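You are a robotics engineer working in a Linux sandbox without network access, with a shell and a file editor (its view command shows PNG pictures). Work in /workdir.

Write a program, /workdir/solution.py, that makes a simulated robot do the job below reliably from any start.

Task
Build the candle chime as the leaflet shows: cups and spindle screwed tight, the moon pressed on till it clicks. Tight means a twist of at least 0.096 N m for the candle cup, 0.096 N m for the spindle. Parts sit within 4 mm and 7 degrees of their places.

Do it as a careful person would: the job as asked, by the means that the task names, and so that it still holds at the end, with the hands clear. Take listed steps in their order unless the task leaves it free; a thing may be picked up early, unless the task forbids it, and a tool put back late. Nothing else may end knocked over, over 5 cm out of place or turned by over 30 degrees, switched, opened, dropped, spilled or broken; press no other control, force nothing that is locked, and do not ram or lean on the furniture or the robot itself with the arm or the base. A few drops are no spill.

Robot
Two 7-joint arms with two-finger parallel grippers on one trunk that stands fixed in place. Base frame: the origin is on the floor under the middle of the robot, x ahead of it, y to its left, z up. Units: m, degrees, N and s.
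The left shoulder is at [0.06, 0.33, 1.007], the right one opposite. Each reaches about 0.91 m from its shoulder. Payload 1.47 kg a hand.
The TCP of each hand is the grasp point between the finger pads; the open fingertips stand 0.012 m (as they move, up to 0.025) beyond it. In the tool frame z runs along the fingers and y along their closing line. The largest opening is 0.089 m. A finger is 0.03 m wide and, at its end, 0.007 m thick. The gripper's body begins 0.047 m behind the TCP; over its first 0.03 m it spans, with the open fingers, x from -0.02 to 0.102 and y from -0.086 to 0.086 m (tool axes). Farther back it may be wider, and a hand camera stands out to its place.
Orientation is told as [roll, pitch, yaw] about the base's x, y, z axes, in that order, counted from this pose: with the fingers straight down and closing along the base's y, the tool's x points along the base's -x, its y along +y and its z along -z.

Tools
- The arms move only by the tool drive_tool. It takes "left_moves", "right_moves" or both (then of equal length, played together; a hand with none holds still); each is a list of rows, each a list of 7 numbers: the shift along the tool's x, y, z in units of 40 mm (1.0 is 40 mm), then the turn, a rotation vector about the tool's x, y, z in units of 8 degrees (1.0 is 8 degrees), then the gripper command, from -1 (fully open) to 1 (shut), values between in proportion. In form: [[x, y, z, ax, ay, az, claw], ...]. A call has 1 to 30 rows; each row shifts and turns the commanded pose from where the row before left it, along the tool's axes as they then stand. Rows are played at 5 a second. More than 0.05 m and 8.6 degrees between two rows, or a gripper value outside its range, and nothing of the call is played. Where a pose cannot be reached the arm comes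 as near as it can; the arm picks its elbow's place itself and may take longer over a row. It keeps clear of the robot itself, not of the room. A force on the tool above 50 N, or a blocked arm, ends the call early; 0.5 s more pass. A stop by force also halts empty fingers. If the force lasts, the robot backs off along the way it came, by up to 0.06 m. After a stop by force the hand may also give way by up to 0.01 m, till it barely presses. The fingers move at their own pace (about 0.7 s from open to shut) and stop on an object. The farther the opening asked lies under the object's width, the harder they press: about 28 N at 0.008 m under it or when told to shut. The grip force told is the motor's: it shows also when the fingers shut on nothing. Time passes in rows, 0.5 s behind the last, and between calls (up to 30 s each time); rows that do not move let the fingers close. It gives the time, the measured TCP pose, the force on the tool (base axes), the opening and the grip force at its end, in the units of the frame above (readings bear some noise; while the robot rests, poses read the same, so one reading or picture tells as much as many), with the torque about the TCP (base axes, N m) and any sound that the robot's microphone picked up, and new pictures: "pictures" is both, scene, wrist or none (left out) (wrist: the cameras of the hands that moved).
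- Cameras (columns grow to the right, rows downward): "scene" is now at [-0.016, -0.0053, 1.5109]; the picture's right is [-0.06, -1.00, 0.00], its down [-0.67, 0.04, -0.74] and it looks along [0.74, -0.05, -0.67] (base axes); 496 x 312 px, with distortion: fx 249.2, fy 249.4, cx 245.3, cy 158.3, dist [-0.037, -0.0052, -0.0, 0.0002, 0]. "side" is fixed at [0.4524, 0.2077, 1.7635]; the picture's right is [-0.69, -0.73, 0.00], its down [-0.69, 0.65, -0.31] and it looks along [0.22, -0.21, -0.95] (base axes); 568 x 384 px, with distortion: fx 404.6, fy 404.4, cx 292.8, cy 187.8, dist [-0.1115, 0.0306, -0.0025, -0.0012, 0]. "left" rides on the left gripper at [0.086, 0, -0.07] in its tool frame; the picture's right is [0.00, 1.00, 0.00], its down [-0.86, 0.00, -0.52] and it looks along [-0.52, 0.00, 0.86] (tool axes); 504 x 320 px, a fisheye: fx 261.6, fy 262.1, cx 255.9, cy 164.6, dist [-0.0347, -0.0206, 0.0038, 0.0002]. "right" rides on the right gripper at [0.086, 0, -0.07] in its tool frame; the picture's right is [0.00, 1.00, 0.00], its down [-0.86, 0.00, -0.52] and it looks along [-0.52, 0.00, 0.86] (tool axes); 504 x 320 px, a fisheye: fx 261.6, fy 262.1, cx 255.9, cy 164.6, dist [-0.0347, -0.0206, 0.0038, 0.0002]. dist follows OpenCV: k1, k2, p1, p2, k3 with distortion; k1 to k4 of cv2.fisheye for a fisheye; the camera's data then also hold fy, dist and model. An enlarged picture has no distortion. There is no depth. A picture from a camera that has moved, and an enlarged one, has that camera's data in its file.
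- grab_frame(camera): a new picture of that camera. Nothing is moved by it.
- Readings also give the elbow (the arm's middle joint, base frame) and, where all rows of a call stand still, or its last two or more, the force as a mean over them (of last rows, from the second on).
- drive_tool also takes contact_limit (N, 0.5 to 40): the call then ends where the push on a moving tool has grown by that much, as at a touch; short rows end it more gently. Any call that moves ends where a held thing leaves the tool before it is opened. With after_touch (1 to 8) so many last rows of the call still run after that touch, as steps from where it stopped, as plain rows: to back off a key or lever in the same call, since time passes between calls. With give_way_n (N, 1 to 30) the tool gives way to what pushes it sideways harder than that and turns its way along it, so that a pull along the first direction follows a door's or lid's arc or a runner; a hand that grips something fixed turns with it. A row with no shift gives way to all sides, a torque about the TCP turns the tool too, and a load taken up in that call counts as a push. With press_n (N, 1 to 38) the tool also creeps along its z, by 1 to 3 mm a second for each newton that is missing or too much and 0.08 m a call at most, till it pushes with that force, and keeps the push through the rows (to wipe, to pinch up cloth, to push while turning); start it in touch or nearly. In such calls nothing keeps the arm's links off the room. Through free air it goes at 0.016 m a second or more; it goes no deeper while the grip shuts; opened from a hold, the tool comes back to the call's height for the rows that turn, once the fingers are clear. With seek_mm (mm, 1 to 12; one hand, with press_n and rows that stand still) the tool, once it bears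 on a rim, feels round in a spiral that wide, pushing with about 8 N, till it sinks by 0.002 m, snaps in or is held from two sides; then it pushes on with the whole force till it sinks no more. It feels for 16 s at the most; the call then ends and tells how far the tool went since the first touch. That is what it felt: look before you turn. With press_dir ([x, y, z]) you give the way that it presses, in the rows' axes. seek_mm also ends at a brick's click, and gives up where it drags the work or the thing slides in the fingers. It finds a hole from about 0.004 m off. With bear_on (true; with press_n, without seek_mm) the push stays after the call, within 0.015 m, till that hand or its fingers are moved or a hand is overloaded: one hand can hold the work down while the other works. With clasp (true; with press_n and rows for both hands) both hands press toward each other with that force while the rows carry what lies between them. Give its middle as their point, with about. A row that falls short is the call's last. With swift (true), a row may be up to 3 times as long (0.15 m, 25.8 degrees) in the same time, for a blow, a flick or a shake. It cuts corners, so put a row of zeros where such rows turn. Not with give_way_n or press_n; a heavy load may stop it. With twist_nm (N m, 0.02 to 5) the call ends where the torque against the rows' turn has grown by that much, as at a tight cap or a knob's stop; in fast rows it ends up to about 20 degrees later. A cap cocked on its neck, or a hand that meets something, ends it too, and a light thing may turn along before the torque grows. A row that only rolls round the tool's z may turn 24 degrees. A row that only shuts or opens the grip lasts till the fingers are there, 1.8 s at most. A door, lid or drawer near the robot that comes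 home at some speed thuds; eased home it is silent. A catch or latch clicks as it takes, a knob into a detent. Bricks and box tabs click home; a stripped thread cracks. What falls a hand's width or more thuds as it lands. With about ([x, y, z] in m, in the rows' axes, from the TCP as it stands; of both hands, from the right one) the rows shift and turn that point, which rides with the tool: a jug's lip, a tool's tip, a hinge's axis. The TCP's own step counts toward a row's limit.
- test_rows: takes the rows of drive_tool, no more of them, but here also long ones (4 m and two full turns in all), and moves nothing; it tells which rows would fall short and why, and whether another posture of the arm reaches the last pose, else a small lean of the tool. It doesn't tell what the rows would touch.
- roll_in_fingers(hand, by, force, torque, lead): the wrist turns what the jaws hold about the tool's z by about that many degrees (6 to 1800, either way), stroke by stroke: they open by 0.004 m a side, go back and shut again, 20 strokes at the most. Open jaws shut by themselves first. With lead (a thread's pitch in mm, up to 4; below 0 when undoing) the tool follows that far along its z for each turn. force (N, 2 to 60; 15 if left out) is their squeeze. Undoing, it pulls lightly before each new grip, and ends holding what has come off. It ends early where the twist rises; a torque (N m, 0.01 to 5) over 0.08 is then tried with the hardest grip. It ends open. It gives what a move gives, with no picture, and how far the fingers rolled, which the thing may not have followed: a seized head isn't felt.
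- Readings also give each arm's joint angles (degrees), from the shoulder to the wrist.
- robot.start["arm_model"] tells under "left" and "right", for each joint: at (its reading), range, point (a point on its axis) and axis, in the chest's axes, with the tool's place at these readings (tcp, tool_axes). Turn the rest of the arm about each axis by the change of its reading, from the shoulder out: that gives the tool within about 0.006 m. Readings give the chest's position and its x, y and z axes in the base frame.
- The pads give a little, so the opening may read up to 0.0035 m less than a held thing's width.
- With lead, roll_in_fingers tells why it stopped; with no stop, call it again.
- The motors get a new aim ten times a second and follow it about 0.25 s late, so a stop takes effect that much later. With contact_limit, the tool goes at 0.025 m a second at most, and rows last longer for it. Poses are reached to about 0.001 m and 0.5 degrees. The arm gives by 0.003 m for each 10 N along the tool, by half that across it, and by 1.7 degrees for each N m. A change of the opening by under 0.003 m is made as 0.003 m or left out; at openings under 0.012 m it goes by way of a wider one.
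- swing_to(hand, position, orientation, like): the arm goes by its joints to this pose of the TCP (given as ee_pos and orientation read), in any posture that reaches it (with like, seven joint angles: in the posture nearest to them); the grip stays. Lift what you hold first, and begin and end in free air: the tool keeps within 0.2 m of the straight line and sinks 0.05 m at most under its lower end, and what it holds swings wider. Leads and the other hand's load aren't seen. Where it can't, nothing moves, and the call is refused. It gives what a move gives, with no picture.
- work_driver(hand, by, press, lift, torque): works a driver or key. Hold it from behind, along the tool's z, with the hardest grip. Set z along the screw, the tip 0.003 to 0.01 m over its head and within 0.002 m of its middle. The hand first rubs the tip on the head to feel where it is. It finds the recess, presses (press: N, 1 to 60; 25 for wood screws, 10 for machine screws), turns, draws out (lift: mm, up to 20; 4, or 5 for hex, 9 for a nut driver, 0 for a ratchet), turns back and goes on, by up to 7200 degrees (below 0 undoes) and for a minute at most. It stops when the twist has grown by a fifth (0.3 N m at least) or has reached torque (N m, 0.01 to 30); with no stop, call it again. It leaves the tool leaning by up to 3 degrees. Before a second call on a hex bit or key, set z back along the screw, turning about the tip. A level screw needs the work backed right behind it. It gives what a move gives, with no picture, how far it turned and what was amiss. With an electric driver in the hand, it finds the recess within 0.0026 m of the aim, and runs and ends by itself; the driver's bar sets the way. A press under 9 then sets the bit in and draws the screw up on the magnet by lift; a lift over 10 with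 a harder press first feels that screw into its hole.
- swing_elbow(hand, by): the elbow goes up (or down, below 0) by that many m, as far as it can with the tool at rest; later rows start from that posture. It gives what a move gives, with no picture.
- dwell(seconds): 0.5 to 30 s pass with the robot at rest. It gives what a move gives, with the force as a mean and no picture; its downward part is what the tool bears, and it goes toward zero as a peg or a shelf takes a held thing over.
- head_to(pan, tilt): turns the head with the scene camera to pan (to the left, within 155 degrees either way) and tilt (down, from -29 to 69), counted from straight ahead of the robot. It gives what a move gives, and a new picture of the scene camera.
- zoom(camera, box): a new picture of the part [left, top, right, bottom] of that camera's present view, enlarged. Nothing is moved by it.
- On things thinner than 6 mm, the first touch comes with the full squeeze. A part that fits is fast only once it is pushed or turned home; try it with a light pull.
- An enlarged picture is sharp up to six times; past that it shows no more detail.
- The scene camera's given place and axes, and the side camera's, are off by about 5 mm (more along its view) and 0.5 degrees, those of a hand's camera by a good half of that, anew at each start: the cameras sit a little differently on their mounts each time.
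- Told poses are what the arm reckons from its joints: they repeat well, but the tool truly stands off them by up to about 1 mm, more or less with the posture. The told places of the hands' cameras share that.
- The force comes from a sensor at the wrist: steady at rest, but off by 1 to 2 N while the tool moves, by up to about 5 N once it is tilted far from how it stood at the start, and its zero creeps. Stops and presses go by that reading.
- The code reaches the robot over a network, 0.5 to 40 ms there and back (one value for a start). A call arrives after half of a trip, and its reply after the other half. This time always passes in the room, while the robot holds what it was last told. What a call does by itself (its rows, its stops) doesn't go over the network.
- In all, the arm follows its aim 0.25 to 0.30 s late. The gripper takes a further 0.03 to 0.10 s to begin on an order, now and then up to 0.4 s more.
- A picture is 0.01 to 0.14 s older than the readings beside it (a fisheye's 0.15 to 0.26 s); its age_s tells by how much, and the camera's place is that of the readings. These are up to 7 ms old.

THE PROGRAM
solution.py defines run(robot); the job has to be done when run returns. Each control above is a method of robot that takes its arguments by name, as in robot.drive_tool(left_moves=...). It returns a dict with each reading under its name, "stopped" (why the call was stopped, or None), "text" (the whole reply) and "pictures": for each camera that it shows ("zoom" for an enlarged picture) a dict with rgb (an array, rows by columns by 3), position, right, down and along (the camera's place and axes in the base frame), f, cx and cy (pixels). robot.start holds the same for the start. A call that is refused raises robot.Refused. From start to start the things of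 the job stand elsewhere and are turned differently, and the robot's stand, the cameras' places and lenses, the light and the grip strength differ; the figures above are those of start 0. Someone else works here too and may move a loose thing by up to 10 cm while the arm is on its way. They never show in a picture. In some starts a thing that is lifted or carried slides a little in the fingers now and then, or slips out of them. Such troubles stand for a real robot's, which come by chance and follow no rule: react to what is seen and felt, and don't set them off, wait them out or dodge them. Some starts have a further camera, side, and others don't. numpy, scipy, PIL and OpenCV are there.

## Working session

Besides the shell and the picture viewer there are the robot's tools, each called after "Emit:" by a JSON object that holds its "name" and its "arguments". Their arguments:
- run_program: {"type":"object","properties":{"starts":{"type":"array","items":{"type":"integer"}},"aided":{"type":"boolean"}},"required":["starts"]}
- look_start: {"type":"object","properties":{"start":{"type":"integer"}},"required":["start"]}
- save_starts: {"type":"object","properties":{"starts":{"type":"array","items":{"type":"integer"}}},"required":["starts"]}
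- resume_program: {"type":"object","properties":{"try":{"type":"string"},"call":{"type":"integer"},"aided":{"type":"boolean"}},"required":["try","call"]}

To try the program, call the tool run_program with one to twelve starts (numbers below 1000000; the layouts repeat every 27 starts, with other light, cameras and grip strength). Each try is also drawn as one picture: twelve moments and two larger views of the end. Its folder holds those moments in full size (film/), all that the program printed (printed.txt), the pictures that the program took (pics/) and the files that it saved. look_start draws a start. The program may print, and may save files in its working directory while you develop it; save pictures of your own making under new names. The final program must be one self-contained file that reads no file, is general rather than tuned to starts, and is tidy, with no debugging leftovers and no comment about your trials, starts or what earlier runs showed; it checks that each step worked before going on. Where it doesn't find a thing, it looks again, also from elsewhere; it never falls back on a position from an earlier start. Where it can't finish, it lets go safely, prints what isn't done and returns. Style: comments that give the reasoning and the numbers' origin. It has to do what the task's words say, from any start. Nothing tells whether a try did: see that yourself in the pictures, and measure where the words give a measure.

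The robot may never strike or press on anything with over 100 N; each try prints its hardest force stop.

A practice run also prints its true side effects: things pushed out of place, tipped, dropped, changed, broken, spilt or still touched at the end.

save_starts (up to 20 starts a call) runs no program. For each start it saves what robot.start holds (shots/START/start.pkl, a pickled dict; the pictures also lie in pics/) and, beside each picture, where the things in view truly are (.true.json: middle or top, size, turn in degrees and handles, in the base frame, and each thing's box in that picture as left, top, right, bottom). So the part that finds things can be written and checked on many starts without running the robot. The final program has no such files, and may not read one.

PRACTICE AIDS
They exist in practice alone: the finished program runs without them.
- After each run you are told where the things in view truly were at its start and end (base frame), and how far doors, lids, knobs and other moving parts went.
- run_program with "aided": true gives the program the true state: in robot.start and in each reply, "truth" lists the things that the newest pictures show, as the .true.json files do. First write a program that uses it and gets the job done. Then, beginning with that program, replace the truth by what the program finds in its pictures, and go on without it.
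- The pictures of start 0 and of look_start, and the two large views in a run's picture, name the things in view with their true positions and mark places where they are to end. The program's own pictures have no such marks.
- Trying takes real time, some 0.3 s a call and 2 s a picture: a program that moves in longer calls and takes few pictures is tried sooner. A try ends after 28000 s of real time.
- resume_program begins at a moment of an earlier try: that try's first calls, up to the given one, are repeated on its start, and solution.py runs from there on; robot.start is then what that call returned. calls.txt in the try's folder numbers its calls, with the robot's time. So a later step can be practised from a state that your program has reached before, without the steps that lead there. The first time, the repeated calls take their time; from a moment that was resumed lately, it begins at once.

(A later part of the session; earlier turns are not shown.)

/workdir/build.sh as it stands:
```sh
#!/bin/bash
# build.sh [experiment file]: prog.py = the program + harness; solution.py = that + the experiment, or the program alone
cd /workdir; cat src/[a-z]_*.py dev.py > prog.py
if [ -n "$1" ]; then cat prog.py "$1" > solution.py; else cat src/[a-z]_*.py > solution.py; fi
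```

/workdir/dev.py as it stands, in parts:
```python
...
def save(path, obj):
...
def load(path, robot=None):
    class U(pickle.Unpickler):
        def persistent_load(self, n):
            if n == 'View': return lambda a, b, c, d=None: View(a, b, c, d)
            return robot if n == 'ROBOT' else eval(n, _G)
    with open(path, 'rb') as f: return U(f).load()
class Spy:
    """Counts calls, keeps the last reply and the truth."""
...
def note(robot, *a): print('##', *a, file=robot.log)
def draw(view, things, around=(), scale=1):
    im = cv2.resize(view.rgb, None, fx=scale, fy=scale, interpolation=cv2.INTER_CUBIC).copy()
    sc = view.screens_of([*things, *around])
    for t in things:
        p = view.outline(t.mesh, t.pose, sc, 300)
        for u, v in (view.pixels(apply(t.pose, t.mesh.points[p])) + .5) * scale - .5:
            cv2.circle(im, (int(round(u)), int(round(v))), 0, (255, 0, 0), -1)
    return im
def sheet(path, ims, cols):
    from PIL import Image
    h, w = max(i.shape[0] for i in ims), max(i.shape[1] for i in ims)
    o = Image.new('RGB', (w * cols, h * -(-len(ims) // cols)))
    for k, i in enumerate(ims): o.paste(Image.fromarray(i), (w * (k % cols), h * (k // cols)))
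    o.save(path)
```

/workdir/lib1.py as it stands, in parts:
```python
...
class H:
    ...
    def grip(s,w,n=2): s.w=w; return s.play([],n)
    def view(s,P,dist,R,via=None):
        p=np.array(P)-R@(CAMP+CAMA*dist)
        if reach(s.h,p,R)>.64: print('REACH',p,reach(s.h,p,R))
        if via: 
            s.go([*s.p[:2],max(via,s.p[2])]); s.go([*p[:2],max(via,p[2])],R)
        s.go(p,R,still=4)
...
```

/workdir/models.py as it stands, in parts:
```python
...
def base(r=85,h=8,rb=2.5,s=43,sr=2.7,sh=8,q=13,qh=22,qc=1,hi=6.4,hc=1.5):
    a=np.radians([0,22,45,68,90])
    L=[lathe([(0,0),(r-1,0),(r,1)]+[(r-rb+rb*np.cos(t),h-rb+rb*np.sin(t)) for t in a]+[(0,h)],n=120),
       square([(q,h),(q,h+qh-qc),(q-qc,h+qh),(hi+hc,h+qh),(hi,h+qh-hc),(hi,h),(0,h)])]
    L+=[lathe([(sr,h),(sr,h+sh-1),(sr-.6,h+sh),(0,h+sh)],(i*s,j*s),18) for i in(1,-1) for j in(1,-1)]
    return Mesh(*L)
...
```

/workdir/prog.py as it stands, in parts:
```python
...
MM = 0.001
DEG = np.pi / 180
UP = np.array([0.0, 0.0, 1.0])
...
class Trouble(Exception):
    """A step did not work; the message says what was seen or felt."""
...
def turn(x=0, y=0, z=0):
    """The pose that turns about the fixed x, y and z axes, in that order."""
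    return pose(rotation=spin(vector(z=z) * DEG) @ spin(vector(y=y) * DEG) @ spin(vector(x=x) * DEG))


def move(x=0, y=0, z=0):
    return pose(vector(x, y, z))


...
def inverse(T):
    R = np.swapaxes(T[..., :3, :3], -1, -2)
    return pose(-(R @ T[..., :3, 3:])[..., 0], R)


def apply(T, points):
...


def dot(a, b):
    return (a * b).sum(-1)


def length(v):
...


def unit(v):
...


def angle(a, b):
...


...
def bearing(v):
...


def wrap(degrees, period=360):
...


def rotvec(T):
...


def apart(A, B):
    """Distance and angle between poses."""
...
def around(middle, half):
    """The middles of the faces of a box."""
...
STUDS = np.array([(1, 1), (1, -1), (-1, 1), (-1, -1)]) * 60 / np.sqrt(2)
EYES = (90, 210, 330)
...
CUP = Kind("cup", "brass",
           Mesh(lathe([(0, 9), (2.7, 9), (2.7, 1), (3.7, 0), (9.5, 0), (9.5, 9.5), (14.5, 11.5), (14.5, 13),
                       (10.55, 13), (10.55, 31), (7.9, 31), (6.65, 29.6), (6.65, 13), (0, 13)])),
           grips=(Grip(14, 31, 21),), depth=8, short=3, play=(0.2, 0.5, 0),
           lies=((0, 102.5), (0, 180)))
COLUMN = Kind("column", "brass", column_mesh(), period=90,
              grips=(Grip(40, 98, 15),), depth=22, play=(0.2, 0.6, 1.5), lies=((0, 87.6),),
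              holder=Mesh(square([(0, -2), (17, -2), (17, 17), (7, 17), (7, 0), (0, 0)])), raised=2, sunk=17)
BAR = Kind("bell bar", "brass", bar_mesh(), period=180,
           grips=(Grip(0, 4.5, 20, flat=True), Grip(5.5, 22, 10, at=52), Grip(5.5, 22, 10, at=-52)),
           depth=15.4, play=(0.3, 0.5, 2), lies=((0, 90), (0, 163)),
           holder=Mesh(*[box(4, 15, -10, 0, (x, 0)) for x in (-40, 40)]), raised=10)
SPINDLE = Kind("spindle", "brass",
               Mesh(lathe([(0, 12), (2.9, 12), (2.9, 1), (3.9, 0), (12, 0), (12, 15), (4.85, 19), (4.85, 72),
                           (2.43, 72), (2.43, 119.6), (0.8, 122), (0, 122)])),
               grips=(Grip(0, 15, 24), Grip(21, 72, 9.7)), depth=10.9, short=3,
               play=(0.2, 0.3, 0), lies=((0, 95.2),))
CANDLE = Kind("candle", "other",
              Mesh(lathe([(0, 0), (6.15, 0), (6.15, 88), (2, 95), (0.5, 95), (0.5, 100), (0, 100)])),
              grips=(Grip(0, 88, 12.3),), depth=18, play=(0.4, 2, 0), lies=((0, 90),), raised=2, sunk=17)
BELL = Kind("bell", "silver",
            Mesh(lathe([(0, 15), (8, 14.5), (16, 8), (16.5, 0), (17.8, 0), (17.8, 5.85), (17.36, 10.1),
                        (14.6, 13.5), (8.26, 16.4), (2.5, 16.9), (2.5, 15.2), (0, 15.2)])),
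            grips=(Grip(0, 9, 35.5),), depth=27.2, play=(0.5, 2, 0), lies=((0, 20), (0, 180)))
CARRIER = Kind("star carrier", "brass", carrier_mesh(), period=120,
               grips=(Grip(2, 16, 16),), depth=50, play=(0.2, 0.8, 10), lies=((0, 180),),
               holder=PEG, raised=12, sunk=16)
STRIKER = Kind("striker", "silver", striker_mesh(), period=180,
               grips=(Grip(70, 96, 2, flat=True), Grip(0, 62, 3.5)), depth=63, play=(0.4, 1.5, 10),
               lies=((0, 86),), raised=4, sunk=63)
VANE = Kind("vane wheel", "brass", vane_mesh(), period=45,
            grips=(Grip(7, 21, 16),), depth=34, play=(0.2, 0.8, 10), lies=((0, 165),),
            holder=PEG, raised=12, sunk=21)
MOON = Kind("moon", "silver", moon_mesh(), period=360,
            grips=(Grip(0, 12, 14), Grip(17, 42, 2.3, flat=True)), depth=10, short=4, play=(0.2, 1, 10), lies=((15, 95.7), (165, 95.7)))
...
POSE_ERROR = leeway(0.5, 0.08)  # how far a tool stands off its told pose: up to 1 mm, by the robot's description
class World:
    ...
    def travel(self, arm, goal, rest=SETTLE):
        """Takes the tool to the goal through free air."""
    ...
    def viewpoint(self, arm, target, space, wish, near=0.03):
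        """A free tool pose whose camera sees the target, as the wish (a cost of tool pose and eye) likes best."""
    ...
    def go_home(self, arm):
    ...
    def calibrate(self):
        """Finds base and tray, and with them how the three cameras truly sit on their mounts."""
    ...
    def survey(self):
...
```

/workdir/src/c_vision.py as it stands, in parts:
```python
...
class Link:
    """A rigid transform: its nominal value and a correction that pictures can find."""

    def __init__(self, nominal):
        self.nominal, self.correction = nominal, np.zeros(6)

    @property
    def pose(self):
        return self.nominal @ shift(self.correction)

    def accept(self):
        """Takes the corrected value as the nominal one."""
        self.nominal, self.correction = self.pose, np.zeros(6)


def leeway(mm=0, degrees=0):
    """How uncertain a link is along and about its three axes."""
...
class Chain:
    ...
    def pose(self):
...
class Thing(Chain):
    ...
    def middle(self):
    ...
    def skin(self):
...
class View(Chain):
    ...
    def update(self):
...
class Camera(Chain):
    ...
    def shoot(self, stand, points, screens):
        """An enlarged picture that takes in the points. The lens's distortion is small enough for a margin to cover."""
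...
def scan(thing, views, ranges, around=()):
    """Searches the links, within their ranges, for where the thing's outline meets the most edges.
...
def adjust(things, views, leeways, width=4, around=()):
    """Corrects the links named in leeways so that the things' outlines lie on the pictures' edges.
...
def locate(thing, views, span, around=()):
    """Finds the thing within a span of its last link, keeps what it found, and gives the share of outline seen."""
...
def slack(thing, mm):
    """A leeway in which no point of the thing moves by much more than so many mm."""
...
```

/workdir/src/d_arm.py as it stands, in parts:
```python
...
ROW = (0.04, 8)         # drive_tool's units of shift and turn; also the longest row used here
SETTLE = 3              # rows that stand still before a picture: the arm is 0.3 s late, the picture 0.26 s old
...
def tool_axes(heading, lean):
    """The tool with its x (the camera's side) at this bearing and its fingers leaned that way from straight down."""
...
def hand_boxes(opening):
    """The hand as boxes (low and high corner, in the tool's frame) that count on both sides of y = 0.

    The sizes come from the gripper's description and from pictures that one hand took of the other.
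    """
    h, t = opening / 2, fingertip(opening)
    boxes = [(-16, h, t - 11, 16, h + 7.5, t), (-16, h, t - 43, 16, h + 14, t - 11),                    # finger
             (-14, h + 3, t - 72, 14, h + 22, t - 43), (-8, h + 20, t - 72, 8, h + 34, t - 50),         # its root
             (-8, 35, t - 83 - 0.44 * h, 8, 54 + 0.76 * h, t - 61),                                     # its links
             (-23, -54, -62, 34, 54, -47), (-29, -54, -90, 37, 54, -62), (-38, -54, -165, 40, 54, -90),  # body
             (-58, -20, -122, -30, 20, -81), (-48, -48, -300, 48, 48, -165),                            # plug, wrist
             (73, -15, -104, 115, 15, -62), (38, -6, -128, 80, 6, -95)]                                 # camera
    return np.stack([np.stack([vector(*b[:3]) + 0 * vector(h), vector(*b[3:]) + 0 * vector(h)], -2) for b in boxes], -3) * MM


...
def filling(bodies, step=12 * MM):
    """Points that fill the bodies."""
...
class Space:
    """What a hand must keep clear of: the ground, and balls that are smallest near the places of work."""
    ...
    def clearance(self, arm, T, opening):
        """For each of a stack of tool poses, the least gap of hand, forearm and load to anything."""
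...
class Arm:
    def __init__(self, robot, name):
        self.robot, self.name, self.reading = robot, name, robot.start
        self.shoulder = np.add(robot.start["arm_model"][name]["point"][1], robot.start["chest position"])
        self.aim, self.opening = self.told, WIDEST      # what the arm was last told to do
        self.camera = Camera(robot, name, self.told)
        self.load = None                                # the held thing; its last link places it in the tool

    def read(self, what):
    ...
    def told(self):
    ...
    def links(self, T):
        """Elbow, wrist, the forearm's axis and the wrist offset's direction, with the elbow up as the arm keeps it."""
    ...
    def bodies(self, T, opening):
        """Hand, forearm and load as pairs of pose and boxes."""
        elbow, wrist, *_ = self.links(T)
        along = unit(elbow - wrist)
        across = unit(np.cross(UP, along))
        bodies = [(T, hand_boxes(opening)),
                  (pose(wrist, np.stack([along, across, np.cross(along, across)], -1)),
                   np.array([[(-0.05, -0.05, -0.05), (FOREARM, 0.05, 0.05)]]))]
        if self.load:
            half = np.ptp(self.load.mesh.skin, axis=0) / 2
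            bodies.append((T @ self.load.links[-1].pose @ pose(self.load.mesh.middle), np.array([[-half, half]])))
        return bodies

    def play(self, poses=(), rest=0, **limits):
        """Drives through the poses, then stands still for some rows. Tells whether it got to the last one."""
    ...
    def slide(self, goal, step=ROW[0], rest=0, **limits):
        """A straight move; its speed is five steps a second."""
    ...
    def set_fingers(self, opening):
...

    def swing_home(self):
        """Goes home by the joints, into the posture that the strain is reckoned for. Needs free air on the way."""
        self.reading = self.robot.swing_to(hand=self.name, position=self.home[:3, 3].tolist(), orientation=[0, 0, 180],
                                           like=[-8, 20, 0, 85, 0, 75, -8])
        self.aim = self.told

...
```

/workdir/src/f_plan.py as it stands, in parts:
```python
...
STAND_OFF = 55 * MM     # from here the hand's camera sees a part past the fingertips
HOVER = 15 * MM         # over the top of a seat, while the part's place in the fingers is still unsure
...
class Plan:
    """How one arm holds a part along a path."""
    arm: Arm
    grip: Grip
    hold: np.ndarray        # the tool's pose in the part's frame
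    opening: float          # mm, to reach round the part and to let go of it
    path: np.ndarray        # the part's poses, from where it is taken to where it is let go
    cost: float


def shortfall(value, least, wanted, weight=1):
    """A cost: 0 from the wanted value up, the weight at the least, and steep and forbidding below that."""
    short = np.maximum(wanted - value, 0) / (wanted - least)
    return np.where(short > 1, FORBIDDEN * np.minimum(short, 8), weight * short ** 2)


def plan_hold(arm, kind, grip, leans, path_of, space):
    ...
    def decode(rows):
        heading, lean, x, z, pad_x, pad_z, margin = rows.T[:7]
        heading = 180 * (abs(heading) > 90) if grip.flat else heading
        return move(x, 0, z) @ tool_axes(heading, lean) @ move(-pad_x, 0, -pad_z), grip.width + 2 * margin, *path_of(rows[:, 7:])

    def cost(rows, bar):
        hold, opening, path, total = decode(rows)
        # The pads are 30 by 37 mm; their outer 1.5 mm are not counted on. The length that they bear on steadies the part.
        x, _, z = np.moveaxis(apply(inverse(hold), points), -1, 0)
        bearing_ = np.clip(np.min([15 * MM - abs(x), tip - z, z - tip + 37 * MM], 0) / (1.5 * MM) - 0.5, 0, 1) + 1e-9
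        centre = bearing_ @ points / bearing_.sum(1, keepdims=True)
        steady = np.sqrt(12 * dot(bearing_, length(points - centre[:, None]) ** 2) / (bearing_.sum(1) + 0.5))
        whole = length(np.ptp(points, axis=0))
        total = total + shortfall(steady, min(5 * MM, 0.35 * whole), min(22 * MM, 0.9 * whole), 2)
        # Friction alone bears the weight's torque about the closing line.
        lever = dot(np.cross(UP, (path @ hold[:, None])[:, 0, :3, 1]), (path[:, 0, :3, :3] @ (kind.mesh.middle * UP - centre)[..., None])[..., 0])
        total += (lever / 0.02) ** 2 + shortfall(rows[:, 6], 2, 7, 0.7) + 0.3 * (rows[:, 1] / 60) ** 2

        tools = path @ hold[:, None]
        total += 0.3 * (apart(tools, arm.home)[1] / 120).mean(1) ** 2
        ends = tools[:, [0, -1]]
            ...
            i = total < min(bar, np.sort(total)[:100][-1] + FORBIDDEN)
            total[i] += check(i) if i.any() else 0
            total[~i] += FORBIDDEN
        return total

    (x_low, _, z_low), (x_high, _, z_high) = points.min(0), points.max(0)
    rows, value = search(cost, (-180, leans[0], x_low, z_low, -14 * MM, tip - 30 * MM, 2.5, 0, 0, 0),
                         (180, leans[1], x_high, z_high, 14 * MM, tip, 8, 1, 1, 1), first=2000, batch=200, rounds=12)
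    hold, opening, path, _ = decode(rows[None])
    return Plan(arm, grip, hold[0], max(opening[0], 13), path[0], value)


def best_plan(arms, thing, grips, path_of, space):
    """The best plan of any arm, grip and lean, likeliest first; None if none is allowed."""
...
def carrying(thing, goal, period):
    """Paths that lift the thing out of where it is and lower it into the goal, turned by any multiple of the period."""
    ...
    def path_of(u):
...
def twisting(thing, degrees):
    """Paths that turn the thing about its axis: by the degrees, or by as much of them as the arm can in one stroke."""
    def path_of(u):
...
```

```bash
cd /workdir; python - <<'EOF'
s=open('src/d_arm.py').read()
s=s.replace("[(-16, h, t - 11, 16, h + 7.5, t), (-16, h, t - 43, 16, h + 14, t - 11), ","[(-15, h, t - 11, 15, h + 7.5, t), (-15, h, t - 43, 15, h + 14, t - 11), ")
s=s.replace("""        self.load = None                                # the held thing; its last link places it in the tool
""","""        self.load = None                                # the held thing; its first link is where the tool stands
""")
s=s.replace("T @ self.load.links[-1].pose @ pose","T @ self.in_hand @ pose")
s=s.replace('''    @property
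    def home(self):''','''    @property
    def in_hand(self):
        """The load's pose in the tool's frame."""
        return inverse(self.load.links[0].pose) @ self.load.pose

    @property
    def home(self):''')
s=s.replace('''    def swing_home(self):''','''    def squeeze(self, width):
        """Shuts on a thing of this width; the full force comes 8 mm under it. Tells whether that is what it holds."""
        self.set_fingers(max(0, width - 9))
        return width - 4 < self.width < width + 2

    def feel(self, point):
        """The force on the tool at rest, and its torque about the point."""
        self.play(rest=2)
        force = self.read("mean force")
        return force, self.read("torque") + np.cross(self.told[:3, 3] - point, force)

    def swing_home(self):''')
open('src/d_arm.py','w').write(s)

s=open('src/f_plan.py').read()
s=s.replace('''    cost: float

''','''    cost: float

    @property
    def tools(self):
        """The tool's poses along the path, and stood off from both its ends."""
        tools = self.path @ self.hold
        return np.concatenate([tools, tools[[0, -1]] @ move(z=-STAND_OFF)])

''',1)
s=s.replace("    grip: Grip\n","    grip: Grip\n    centre: np.ndarray      # of where the pads bear, in the part's frame\n")
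s=s.replace('''        return move(x, 0, z) @ tool_axes(heading, lean) @ move(-pad_x, 0, -pad_z), grip.width + 2 * margin, *path_of(rows[:, 7:])
''','''        hold = move(x, 0, z) @ tool_axes(heading, lean) @ move(-pad_x, 0, -pad_z)
        # The pads are 30 by 37 mm; their outer 1.5 mm are not counted on. The length that they bear on steadies the part.
        x, _, z = np.moveaxis(apply(inverse(hold), points), -1, 0)
        bears = np.clip(np.min([15 * MM - abs(x), tip - z, z - tip + 37 * MM], 0) / (1.5 * MM) - 0.5, 0, 1) + 1e-9
        centre = bears @ points / bears.sum(1, keepdims=True)
        steady = np.sqrt(12 * dot(bears, length(points - centre[:, None]) ** 2) / (bears.sum(1) + 0.5))
        return centre, steady, hold, grip.width + 2 * margin, *path_of(rows[:, 7:])
''')
a=s.index("        hold, opening, path, total = decode(rows)"); b=s.index("        whole = length")
s=s[:a]+"        centre, steady, hold, opening, path, total = decode(rows)\n"+s[b:]
s=s.replace("""    hold, opening, path, _ = decode(rows[None])
    return Plan(arm, grip, hold[0], max""","""    centre, _, hold, opening, path, _ = decode(rows[None])
    return Plan(arm, grip, centre[0], hold[0], max""")
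open('src/f_plan.py','w').write(s)
EOF
cat > src/g_job.py <<'EOF'


# ----------------------------------------------------------------------- job

SEEN = 0.35             # the least share of a thing's outline on edges, in a close picture, for it to count as there
GIVE = 0.15 * MM        # how far the arm gives sideways for each newton
TIGHT = 0.16            # N m: the 0.096 that is asked, and three times the torque reading's noise
TURNS = 3.2             # a thread's length: 3 mm at a pitch of 1 mm, and a little
PITCH = 1 * MM


class Job(World):
    def make_way(self, plan):
        """Sends the other hand home if it is near where the plan goes."""
        other, tools = self.other(plan.arm), plan.tools
        space = Space(lambda points: np.zeros(points.shape[:-1]), filling(other.bodies(other.aim, other.width)), tools[:1, :3, 3])
        if space.clearance(plan.arm, tools, plan.opening).min() < 0.04:
            self.go_home(other)

    def plan(self, thing, path_of, grips=None):
        ends = path_of(np.full((1, 3), 0.5))[0][0, [0, -1]]
        space = self.space(apply(ends, thing.mesh.middle[None])[:, 0], without=[thing])
        return best_plan(self.arms, thing, grips or thing.kind.grips, path_of, space)

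    def look_at(self, arm, thing):
        """A close picture of the thing, from above and aside."""
        def wish(T, eye):
            return ((angle(eye - thing.middle, UP) - 35) / 15) ** 2 + 15 * length(eye - thing.middle)

        space = self.space([thing.middle], arm)
        self.travel(arm, self.viewpoint(arm, thing.middle, space, wish, near=thing.mesh.radius + 3 * MM))
        return self.shoot(arm, around(thing.middle, thing.mesh.radius + 0.01))

    def refind(self, thing, views):
        """Corrects a loose thing's pose by close pictures."""
        around_it = [other for other in self.things if other is not thing]
        share = locate(thing, views, slack(thing, 4), around_it)
        if share < SEEN:
            raise Trouble(f"the {thing.kind.name} is no longer where it was seen")
        return share

    def measure(self, top, views, held=None):
        """Corrects the poses of a built part and of all that it stands on, and of a held part, by close pictures.

        The first view's hand counts as standing where it is told, so that the result is good for that hand's moves.
        """
        stack = [thing for thing in [self.base, *self.built] if thing.links[-1] in top.links]
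        leeways = {thing.links[-1]: leeway((side, side, 0.5), (tilt, tilt, spun))
                   for thing in stack[1:] for side, tilt, spun in [thing.kind.play]}
        leeways[self.base.links[0]] = leeway((2, 2, 0.5), (0.1, 0.1, 1))
        leeways.update({view.links[0]: 1.5 * POSE_ERROR for view in views[1:]})
        around_them = [thing for thing in self.things if thing not in stack]
        if held:
            # The pads hold it in their middle and along their plane; it can slide and turn in that plane.
            held.links[0] = views[0].links[0]
            slips = {held.links[1]: leeway((3, 0.3, 3), (1, 8, 1)), held.links[2]: leeway(0, (0, 0, 4 * bool(held.kind.period)))}
            scan(held, views, slips, self.things)
            leeways.update(slips)
            stack.append(held)
        shares = adjust(stack, views, leeways, 8, around_them)
        self.base.links[0].accept()
        return dict(zip(stack, shares))

    def reach(self, plan, thing):
        """From standing off, puts the open fingers round the thing."""
        arm, goal = plan.arm, thing.pose @ plan.hold
        arm.slide(goal @ move(z=-0.85 * STAND_OFF))
        if not arm.slide(goal, 4 * MM, contact_limit=5):
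            arm.slide(goal @ move(z=-STAND_OFF))
            raise Trouble(f"the fingers touch something on their way to the {thing.kind.name}")

    def stand_off(self, plan, thing):
        """Goes to where the fingers point at the thing, and gives the hand's picture of it."""
        self.make_way(plan)
        plan.arm.set_fingers(plan.opening)
        self.travel(plan.arm, thing.pose @ plan.hold @ move(z=-STAND_OFF))
        return self.shoot(plan.arm, around(thing.middle, thing.mesh.radius + 0.01))

    def withdraw(self, plan):
        plan.arm.load = None
        plan.arm.set_fingers(plan.opening)
        plan.arm.slide(plan.arm.aim @ move(z=-STAND_OFF), 10 * MM, rest=SETTLE)

    def take(self, thing, paths):
        """Picks the thing up for one of paths(), and gives the plan; None if there is no grip for them."""
        views = []
        if not thing.stand:
            views.append(self.look_at(min(self.arms, key=lambda arm: length(thing.middle - arm.shoulder)), thing))
            self.refind(thing, views)
        for _ in range(3):
            plan = self.plan(thing, paths())
            if plan is None:
                return None
            views = [self.stand_off(plan, thing), *views]
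            self.refind(thing, views)
            if length(thing.skin - apply(plan.path[0], thing.mesh.skin)).max() < 3 * MM:
                break
        arm = plan.arm
        self.reach(plan, thing)
        if not arm.squeeze(plan.grip.width):
            width = arm.width
            self.withdraw(plan)
            raise Trouble(f"the fingers shut to {width:.0f} mm on the {thing.kind.name}")
        self.loose.remove(thing)
        pads = pose(apply(inverse(plan.hold), plan.centre[None])[0])
        arm.load = Thing(thing.kind, [Link(arm.told), Link(pads), Link(inverse(plan.hold @ pads))])
        arm.slide(pose(plan.path[2, :3, 3] - plan.path[0, :3, 3]) @ arm.aim, 6 * MM)
        return plan

    def watch(self, plan, target):
        """Puts the other hand's camera where it sees the target from the side, across the working camera's line of sight."""
        arm, other = plan.arm, self.other(plan.arm)
        tools = plan.tools[[3, -3, -1]]
        sight = unit((tools[0] @ arm.camera.pose)[:3, 3] - target)

        def wish(T, eye):
            return 3 * dot(unit(eye - target), sight) ** 2 + ((angle(eye - target, UP) - 62) / 18) ** 2 + 12 * length(eye - target)

        space = self.space([target], other, extra=[filling(arm.bodies(T, plan.opening)[:2]) for T in tools])
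        self.travel(other, self.viewpoint(other, target, space, wish, near=0.022), rest=0)

    def insert(self, plan, seat, parent):
        """Brings the held part over its seat, lines it up by both cameras, lowers it and lets go."""
        arm, kind = plan.arm, seat.kind
        end = inverse(seat.pose) @ plan.path[-1]
        spun, last = pose(rotation=end[:3, :3]), end[2, 3]
        mouth = kind.depth * MM

        def tool(height):
            return seat.pose @ spun @ move(z=height) @ inverse(arm.in_hand)

        def height():
            return (inverse(seat.pose) @ arm.told @ arm.in_hand)[2, 3]

        joint = (seat.pose @ move(z=mouth))[:3, 3]
        self.watch(plan, joint + 5 * MM * UP)
        self.travel(arm, tool(mouth + HOVER))
        for gap in (3 * MM, 1 * MM):
            points = np.concatenate([around(joint, 0.03), apply(arm.told @ arm.in_hand, kind.mesh.skin[::10])])
            shares = self.measure(parent, [self.shoot(each, points) for each in (arm, self.other(arm))], arm.load)
            if shares[arm.load][0] < SEEN:
                raise Trouble(f"the {kind.name} is not seen between the fingers")
            if gap > 2 * MM:
                arm.slide(tool(mouth + gap), 4 * MM, rest=SETTLE)
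        free, _ = arm.feel(joint)
        aside, stalls = np.zeros(3), 0
        # Slowly where it meets its seat and where it gets home, since a stop comes 0.3 s late.
        for goal, step in ((mouth - 5 * MM, MM), (last + 4 * MM, 3 * MM), (last - 1.5 * MM * (last <= kind.short * MM + 0.5 * MM), MM)):
            while height() > goal + MM and not arm.slide(pose(aside) @ tool(goal), step, contact_limit=3):
                force = arm.feel(joint)[0] - free
                note(self.robot, 'stall', height() / MM, force)
                if height() < last + 1.5 * MM:
                    break
                aside += force * GIVE * (1, 1, 0)
                stalls += 1
                if stalls > 4:
                    raise Trouble(f"the {kind.name} sticks {(height() - last) / MM:.0f} mm short of its seat")
        note(self.robot, 'seated', height() / MM, last / MM, arm.feel(joint)[0] - free)
        self.withdraw(plan)

    def check(self, arm, seat, short=0):
        """Looks with both hands' cameras whether the part sits in its seat."""
        views = [self.shoot(each, around(seat.middle, seat.mesh.radius + 0.015)) for each in (arm, self.other(arm))]
        self.measure(Thing(None, seat.links[:-1], seat.mesh), views)
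        found = Thing(seat.kind, [Link(seat.pose @ move(z=short))])
        share = locate(found, views, slack(found, 4), [thing for thing in self.things if thing is not seat])
        off = inverse(seat.pose) @ found.pose
        note(self.robot, 'check', seat.kind.name, round(share, 2), off[:3, 3] / MM, rotvec(off) / DEG)
        return off

    def screw(self, thing):
        """Runs the part down its thread by the handiest grip, then tightens it by the widest."""
        kind = thing.kind
        for grips, degrees in ((kind.grips, 360 * TURNS), (kind.grips[:1], 360)):
            plan = self.plan(thing, twisting(thing, -degrees), grips)
            if plan is None:
                raise Trouble(f"no hand can turn the {kind.name}")
            self.measure(thing, [self.stand_off(plan, thing)])
            self.reach(plan, thing)
            tight = self.strokes(plan, thing, degrees)
            self.withdraw(plan)
            if tight:
                return
        raise Trouble(f"the {kind.name} does not get tight")

    def strokes(self, plan, thing, degrees):
        """Turns the part clockwise, stroke by stroke; tells whether it got tight within the degrees."""
        arm, link, axis = plan.arm, thing.links[-1], thing.pose[:3, 3]
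        sweep = -bearing((inverse(plan.path[0]) @ plan.path[-1])[:3, 0])

        def tool(turned_by):
            # It follows the thread, and presses on it by up to 1 N.
            return thing.pose @ turn(z=-turned_by) @ move(z=-(PITCH / 360 + 0.3 * MM / sweep) * turned_by) @ plan.hold

        def turned():
            return -bearing((inverse(thing.pose) @ arm.told @ inverse(plan.hold))[:3, 0])

        for _ in range(int(np.ceil(degrees / sweep))):
            _, free = arm.feel(axis)
            if not arm.squeeze(plan.grip.width):
                raise Trouble(f"the fingers shut to {arm.width:.0f} mm on the {thing.kind.name}")
            if not arm.play(tool(np.linspace(0, sweep, int(sweep / 6) + 2)[1:]), twist_nm=0.08):
                # The twist has risen: on in small steps, each felt at rest.
                for step in np.arange(turned() + 2.5, sweep + 3, 2.5):
                    arm.play([tool(step)])
                    twist = (arm.feel(axis)[1] - free)[2]
                    note(self.robot, 'twist', round(step), round(twist, 3))
                    if twist > TIGHT:
                        link.nominal[2, 3] = thing.home
                        return True
            link.nominal[2, 3] = max(thing.home, link.nominal[2, 3] - PITCH * turned() / 360)
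            arm.set_fingers(plan.opening)
            arm.play(tool(np.linspace(turned(), 0, int(sweep / ROW[1]) + 2)[1:]))
        return False

    def fit(self, kind, parent, at):
        """Fetches a part of the kind and fits it to the parent, at a pose in the parent's frame."""
        seat = Thing(kind, [*parent.links, Link(at)])
        for thing in sorted((thing for thing in self.loose if thing.kind is kind),
                            key=lambda thing: thing.middle[0] if thing.stand else length(thing.middle - seat.middle)):
            plan = self.take(thing, lambda: carrying(thing, seat.pose, kind.period % 360))
            if plan:
                break
        else:
            raise Trouble(f"no hand can bring a {kind.name} to its seat")
        self.insert(plan, seat, parent)
        self.built.append(seat)
        off = self.check(plan.arm, seat, kind.short * MM)
        if kind in (CUP, SPINDLE):
            seat.home = at[2, 3]
            seat.links[-1].nominal = at @ move(z=kind.short * MM)
            self.screw(seat)
            self.check(plan.arm, seat)
        return seat

    def prepare(self):
        for arm in self.arms:
            arm.slide(move(z=max(0, arm.home[2, 3] - arm.aim[2, 3])) @ arm.aim)
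            arm.swing_home()
        self.calibrate()
        self.survey()

    def build(self):
        """The leaflet's steps in its order. Heights are those of each seat over its parent's underside."""
        def at(x=0, y=0, z=0, turned_by=0):
            return move(x * MM, y * MM, z * MM) @ turn(z=turned_by)

        cups = [self.fit(CUP, self.base, at(x, y, 8)) for x, y in STUDS]
        column = self.fit(COLUMN, self.base, at(z=8))
        bar = self.fit(BAR, column, at(z=119.6, turned_by=90))
        spindle = self.fit(SPINDLE, column, at(z=124.1))
        for cup in cups:
            self.fit(CANDLE, cup, at(z=13))
        for x in (-52, 52):
            self.fit(BELL, bar, at(x, z=6.8))
        carrier = self.fit(CARRIER, spindle, at(z=72, turned_by=-150))
        for eye in EYES:
            self.fit(STRIKER, carrier, at(78 * np.cos(eye * DEG), 78 * np.sin(eye * DEG), -53))
        self.fit(VANE, spindle, at(z=88))
        self.fit(MOON, spindle, at(z=112, turned_by=90))
EOF
cat >> dev.py <<'EOF'
def instrument(robot, job=None):
    """Overlay pictures, notes and checkpoints."""
    def wrap_method(name, after=None, before=None):
        f = getattr(Job, name)
        def g(self, *a, **k):
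            if before: before(self, *a, **k)
            out = f(self, *a, **k)
            if after: after(self, out, *a, **k)
            return out
        setattr(Job, name, g)
    def shot(self, tag, views, things):
        others = [t for t in self.things if t not in things]
        sheet('v%04d_%s.png' % (robot.n, tag), [draw(v, things, others) for v in views], len(views))
    def measured(self, out, top, views, held=None):
        note(robot, 'measure', {t.kind.name: (round(float(s), 2), int(n)) for t, (s, n) in out.items()}, 'base', self.base.pose[:3, 3] / MM, round(bearing(self.base.pose[:3, 0]), 2),
             *(['held', held.links[1].correction / leeway(1, 1), held.links[2].correction[5] / DEG] if held else []),
             'links', [l.correction / leeway(1, 1) for l in top.links[1:]], 'obs', [v.links[0].correction[:3] / MM for v in views[1:]])
        shot(self, 'measure', views, list(out))
        save('m%04d.pk' % robot.n, (self, views, top, held))
    wrap_method('measure', measured)
    f = Job.refind
    def refind(self, thing, views):
        before = thing.pose
        try: share = f(self, thing, views)
        except Trouble: share = 0; raise
        finally:
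            note(robot, 'refind', thing.kind.name, round(share, 2), thing.middle / MM, 'tilt', round(angle(thing.pose[:3, 2], UP), 1), 'moved', np.round(apart(before, thing.pose) / np.array([MM, 1]), 1))
            shot(self, 'refind', views, [thing])
        return share
    Job.refind = refind
    def planned(self, p, thing, *a, **k):
        if p is None: return note(robot, 'plan', thing.kind.name, None)
        T = p.path[[0, -1]] @ p.hold
        note(robot, 'plan', thing.kind.name, p.arm.name, 'w', p.grip.width, 'cost %.1f lean %.0f' % (p.cost, np.arctan2(p.hold[2, 0], -p.hold[2, 2]) / DEG), 'head', wrap(bearing(T[:, :3, 1]) + 90).round(), 'centre', p.centre / MM, 'op %.0f' % p.opening)
    wrap_method('plan', planned)
    fit, state = Job.fit, {'n': 0}
    def fit2(self, *a, **k):
        state['n'] += 1
        if state['n'] <= state.setdefault('done', len(self.built)): return self.built[state['n'] - 1]
        if state['n'] > STOP_AFTER: raise SystemExit
        note(robot, '======== part', state['n'], a[0].name); save('c%02d_%d.pk' % (state['n'], robot.n), self)
        return fit(self, *a, **k)
    Job.fit = fit2
    global WALL; WALL = _time.time()
STOP_AFTER = 99
def dev_run(robot, checkpoint=None):
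    import traceback
    robot = Spy(robot)
    instrument(robot)
    try:
        if checkpoint:
            job = load(checkpoint, robot); robot.n = int(checkpoint[:-3].rsplit('_', 1)[1])
        else:
            job = Job(robot); job.prepare()
        job.build()
    except SystemExit: pass
    except Exception: print(traceback.format_exc()[-900:])
    print('built', len(job.built), 't', robot.t, 'calls', robot.n, 'wall', round(_time.time() - WALL))
EOF
cat > exp.py <<'EOF'
STOP_AFTER = 2
def run(robot): dev_run(robot)
EOF
sed -i 's/    if best: best.score = most\n//' src/c_vision.py; ./build.sh exp.py; python -c "import solution"
```

```text
(no output)
```

Emit:
{"name": "run_program", "arguments": {"starts": [0], "aided": true}}

```text
start 0: the program ran to its end; ended at 487 s after 267 calls; force stops 0; side effects: none; picture: runs/018_start0/film.png
truly, at the start (base frame, m): chime candle middle [0.587, 0.29, 0.798], turned -90.0 degrees; chime candle middle [0.637, 0.29, 0.798], turned -90.0 degrees; chime candle middle [0.687, 0.29, 0.798], turned -90.0 degrees; chime candle middle [0.737, 0.29, 0.798], turned -90.0 degrees; chime column middle [0.667, 0.22, 0.819], turned -90.0 degrees; bell bar middle [0.837, -0.04, 0.776], turned -90.0 degrees; dome bell middle [0.742, 0.109, 0.757], turned -17.0 degrees; dome bell middle [0.513, -0.139, 0.748], turned 46.0 degrees; star carrier middle [0.782, -0.255, 0.769], turned -90.0 degrees; star striker middle [0.582, -0.375, 0.8], turned -105.0 degrees; star striker middle [0.642, -0.375, 0.8], turned -85.0 degrees; star striker middle [0.702, -0.375, 0.8], turned -65.0 degrees; vane wheel middle [0.792, 0.2, 0.771], turned -90.0 degrees; candle cup middle [0.6, 0.361, 0.755], turned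 58.0 degrees; candle cup middle [0.526, 0.143, 0.755], turned -19.0 degrees; candle cup middle [0.748, -0.374, 0.764], turned 23.0 degrees
truly, at the end (base frame, m): chime candle middle [0.587, 0.29, 0.798], turned -90.0 degrees; chime candle middle [0.637, 0.29, 0.798], turned -90.0 degrees; chime candle middle [0.687, 0.29, 0.798], turned -90.0 degrees; chime candle middle [0.737, 0.29, 0.798], turned -90.0 degrees; chime column middle [0.667, 0.22, 0.819], turned -90.0 degrees; bell bar middle [0.837, -0.04, 0.776], turned -90.0 degrees; dome bell middle [0.742, 0.109, 0.757], turned -17.0 degrees; dome bell middle [0.513, -0.139, 0.748], turned 46.0 degrees; star carrier middle [0.782, -0.255, 0.769], turned -90.0 degrees; star striker middle [0.582, -0.375, 0.8], turned -105.0 degrees; star striker middle [0.642, -0.375, 0.8], turned -85.0 degrees; vane wheel middle [0.792, 0.2, 0.771], turned -90.0 degrees; candle cup middle [0.6, 0.361, 0.755], turned 58.0 degrees; candle cup middle [0.526, 0.143, 0.755], turned -19.0 degrees; candle cup middle [0.734, -0.084, 0.773], turned 28.0 degrees; candle cup middle [0.734, 0.002, 0.773], turned -128.0 degrees
built 2 t 487.0 calls 267 wall 766
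```

```bash
cd /workdir; ls; wc -l src/*; cat build.sh; cat exp.py; grep '##' runs/018_start0/log.txt | head -80
```

```text
build.sh
d1.py
d2.py
d3.py
d4.py
d5.py
d6.py
dev.py
dimfit.py
ex.py
exp.py
geo.py
lib0.py
lib1.py
m180.py
models.py
mont.py
o1.txt
o2.txt
p1.py
p2.py
p3.py
pics
prog.py
runs
shots
showtruth.py
solution.py
src
start0
t1.py
t2.py
t3.py
t4.py
t5.py
v1.py
v2.py
v3.py
v4.pk
v4.py
v5.py
v6.py
v7.py
v8.py
v9.py
  230 src/a_geometry.py
  140 src/b_kit.py
  392 src/c_vision.py
  255 src/d_arm.py
  257 src/e_world.py
  119 src/f_plan.py
  260 src/g_job.py
 1653 total
#!/bin/bash
# build.sh [experiment file]: prog.py = the program + harness; solution.py = that + the experiment, or the program alone
cd /workdir; cat src/[a-z]_*.py dev.py > prog.py
if [ -n "$1" ]; then cat prog.py "$1" > solution.py; else cat src/[a-z]_*.py > solution.py; fi
STOP_AFTER = 2
def run(robot): dev_run(robot)
## ======== part 1 cup
## refind cup 0.79 [ 623.59 -188.73  763.86] tilt 0.1 moved [1.  0.5]
## plan cup right w 21 cost 0.3 lean 18 head [-50.  16.] centre [ 0.    0.   24.94] op 33
## refind cup 0.7 [ 623.97 -188.62  764.43] tilt 0.1 moved [0.7 0.2]
## measure {'base': (0.81, 482), 'cup': (0.74, 470)} base [691.28 -40.57 748.88] 0.02 held [-0.45  0.33  0.33  0.34 -0.16  0.07] 0.0 links [] obs [array([ 0.08,  0.41, -0.83])]
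## measure {'base': (0.84, 446), 'cup': (0.73, 469)} base [691.39 -40.57 748.58] 0.08 held [-0.46  0.29  0.41  0.31 -0.16  0.11] 0.0 links [] obs [array([-0.2 ,  0.52, -0.95])]
## seated 2.528857396573783 3.0000000000000027 [0.08 0.2  0.39]
## measure {'base': (0.84, 469)} base [692.5  -39.6  748.61] 0.21 links [] obs [array([0.47, 0.27, 0.51])]
## check cup 0.5 [-0.74 -0.14  3.49] [0.42 0.43 0.  ]
## plan cup left w 21 cost 3.1 lean 21 head [ 11. -63.] centre [ 0.    0.   25.44] op 34
## measure {'base': (0.82, 92), 'cup': (0.49, 345)} base [692.   -40.33 748.53] 0.38 links [array([ 0.53,  0.42,  0.15, -0.39,  0.09,  0.  ])] obs []
## twist 76 -0.019
## twist 57 0.139
## twist 60 0.126
## twist 62 0.154
## twist 65 0.1
## twist 67 0.2
## measure {'base': (0.78, 487)} base [691.18 -39.71 748.84] 0.2 links [] obs [array([-0.56,  0.15, -0.58])]
## check cup 0.57 [-0.23  0.14 -0.3 ] [ 0.08  0.19 -0.  ]
## ======== part 2 cup
## refind cup 0.77 [ 747.63 -374.82  763.68] tilt 0.1 moved [1.1 0.6]
## plan cup right w 21 cost 0.3 lean 14 head [ 2. 19.] centre [ 0.    0.   24.47] op 36
## refind cup 0.76 [ 747.68 -374.78  763.74] tilt 0.1 moved [0.1 0.2]
## measure {'base': (0.8, 422), 'cup': (0.73, 472)} base [691.19 -40.64 748.48] 0.83 held [ 1.35  0.27 -0.54 -0.09  0.44 -0.2 ] 0.0 links [] obs [array([ 0.73, -0.58,  0.15])]
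## measure {'base': (0.83, 373), 'cup': (0.74, 444)} base [690.83 -40.6  748.41] 0.85 held [ 1.47  0.29 -0.69 -0.07  0.44 -0.44] 0.0 links [] obs [array([ 0.96, -0.73,  0.39])]
## stall 4.098782991464988 [ 3.57  0.15 -2.32]
## stall 5.668559307777307 [ 0.13 -0.71 -0.53]
## stall 3.0097091983916635 [-0.57 -2.56  0.66]
## seated 3.0097091983916635 3.0000000000000027 [-0.54 -2.52  0.66]
## measure {'base': (0.84, 400)} base [691.87 -41.47 748.41] 0.43 links [] obs [array([-0.51, -0.43,  0.9 ])]
## check cup 0.62 [-0.29  0.84  3.61] [ 0.23 -0.18 -0.  ]
## plan cup right w 21 cost 1.9 lean 18 head [ 82. -41.] centre [ 0.    0.   25.03] op 34
## measure {'base': (0.86, 93), 'cup': (0.53, 338)} base [692.21 -42.61 748.01] 0.31 links [array([ 0.2 , -0.22, -0.04, -0.16,  0.18,  0.  ])] obs []
## twist 120 0.151
## twist 122 0.154
## twist 125 0.141
## twist 3 0.016
## twist 5 -0.022
## twist 8 -0.062
## twist 10 0.06
## twist 13 0.132
## twist 15 0.131
## twist 18 0.159
## twist 20 0.207
## measure {'base': (0.75, 482)} base [692.13 -41.95 748.24] 0.76 links [] obs [array([0.28, 0.31, 0.48])]
## check cup 0.55 [-1.48 -0.65  0.46] [0.13 0.18 0.  ]
```

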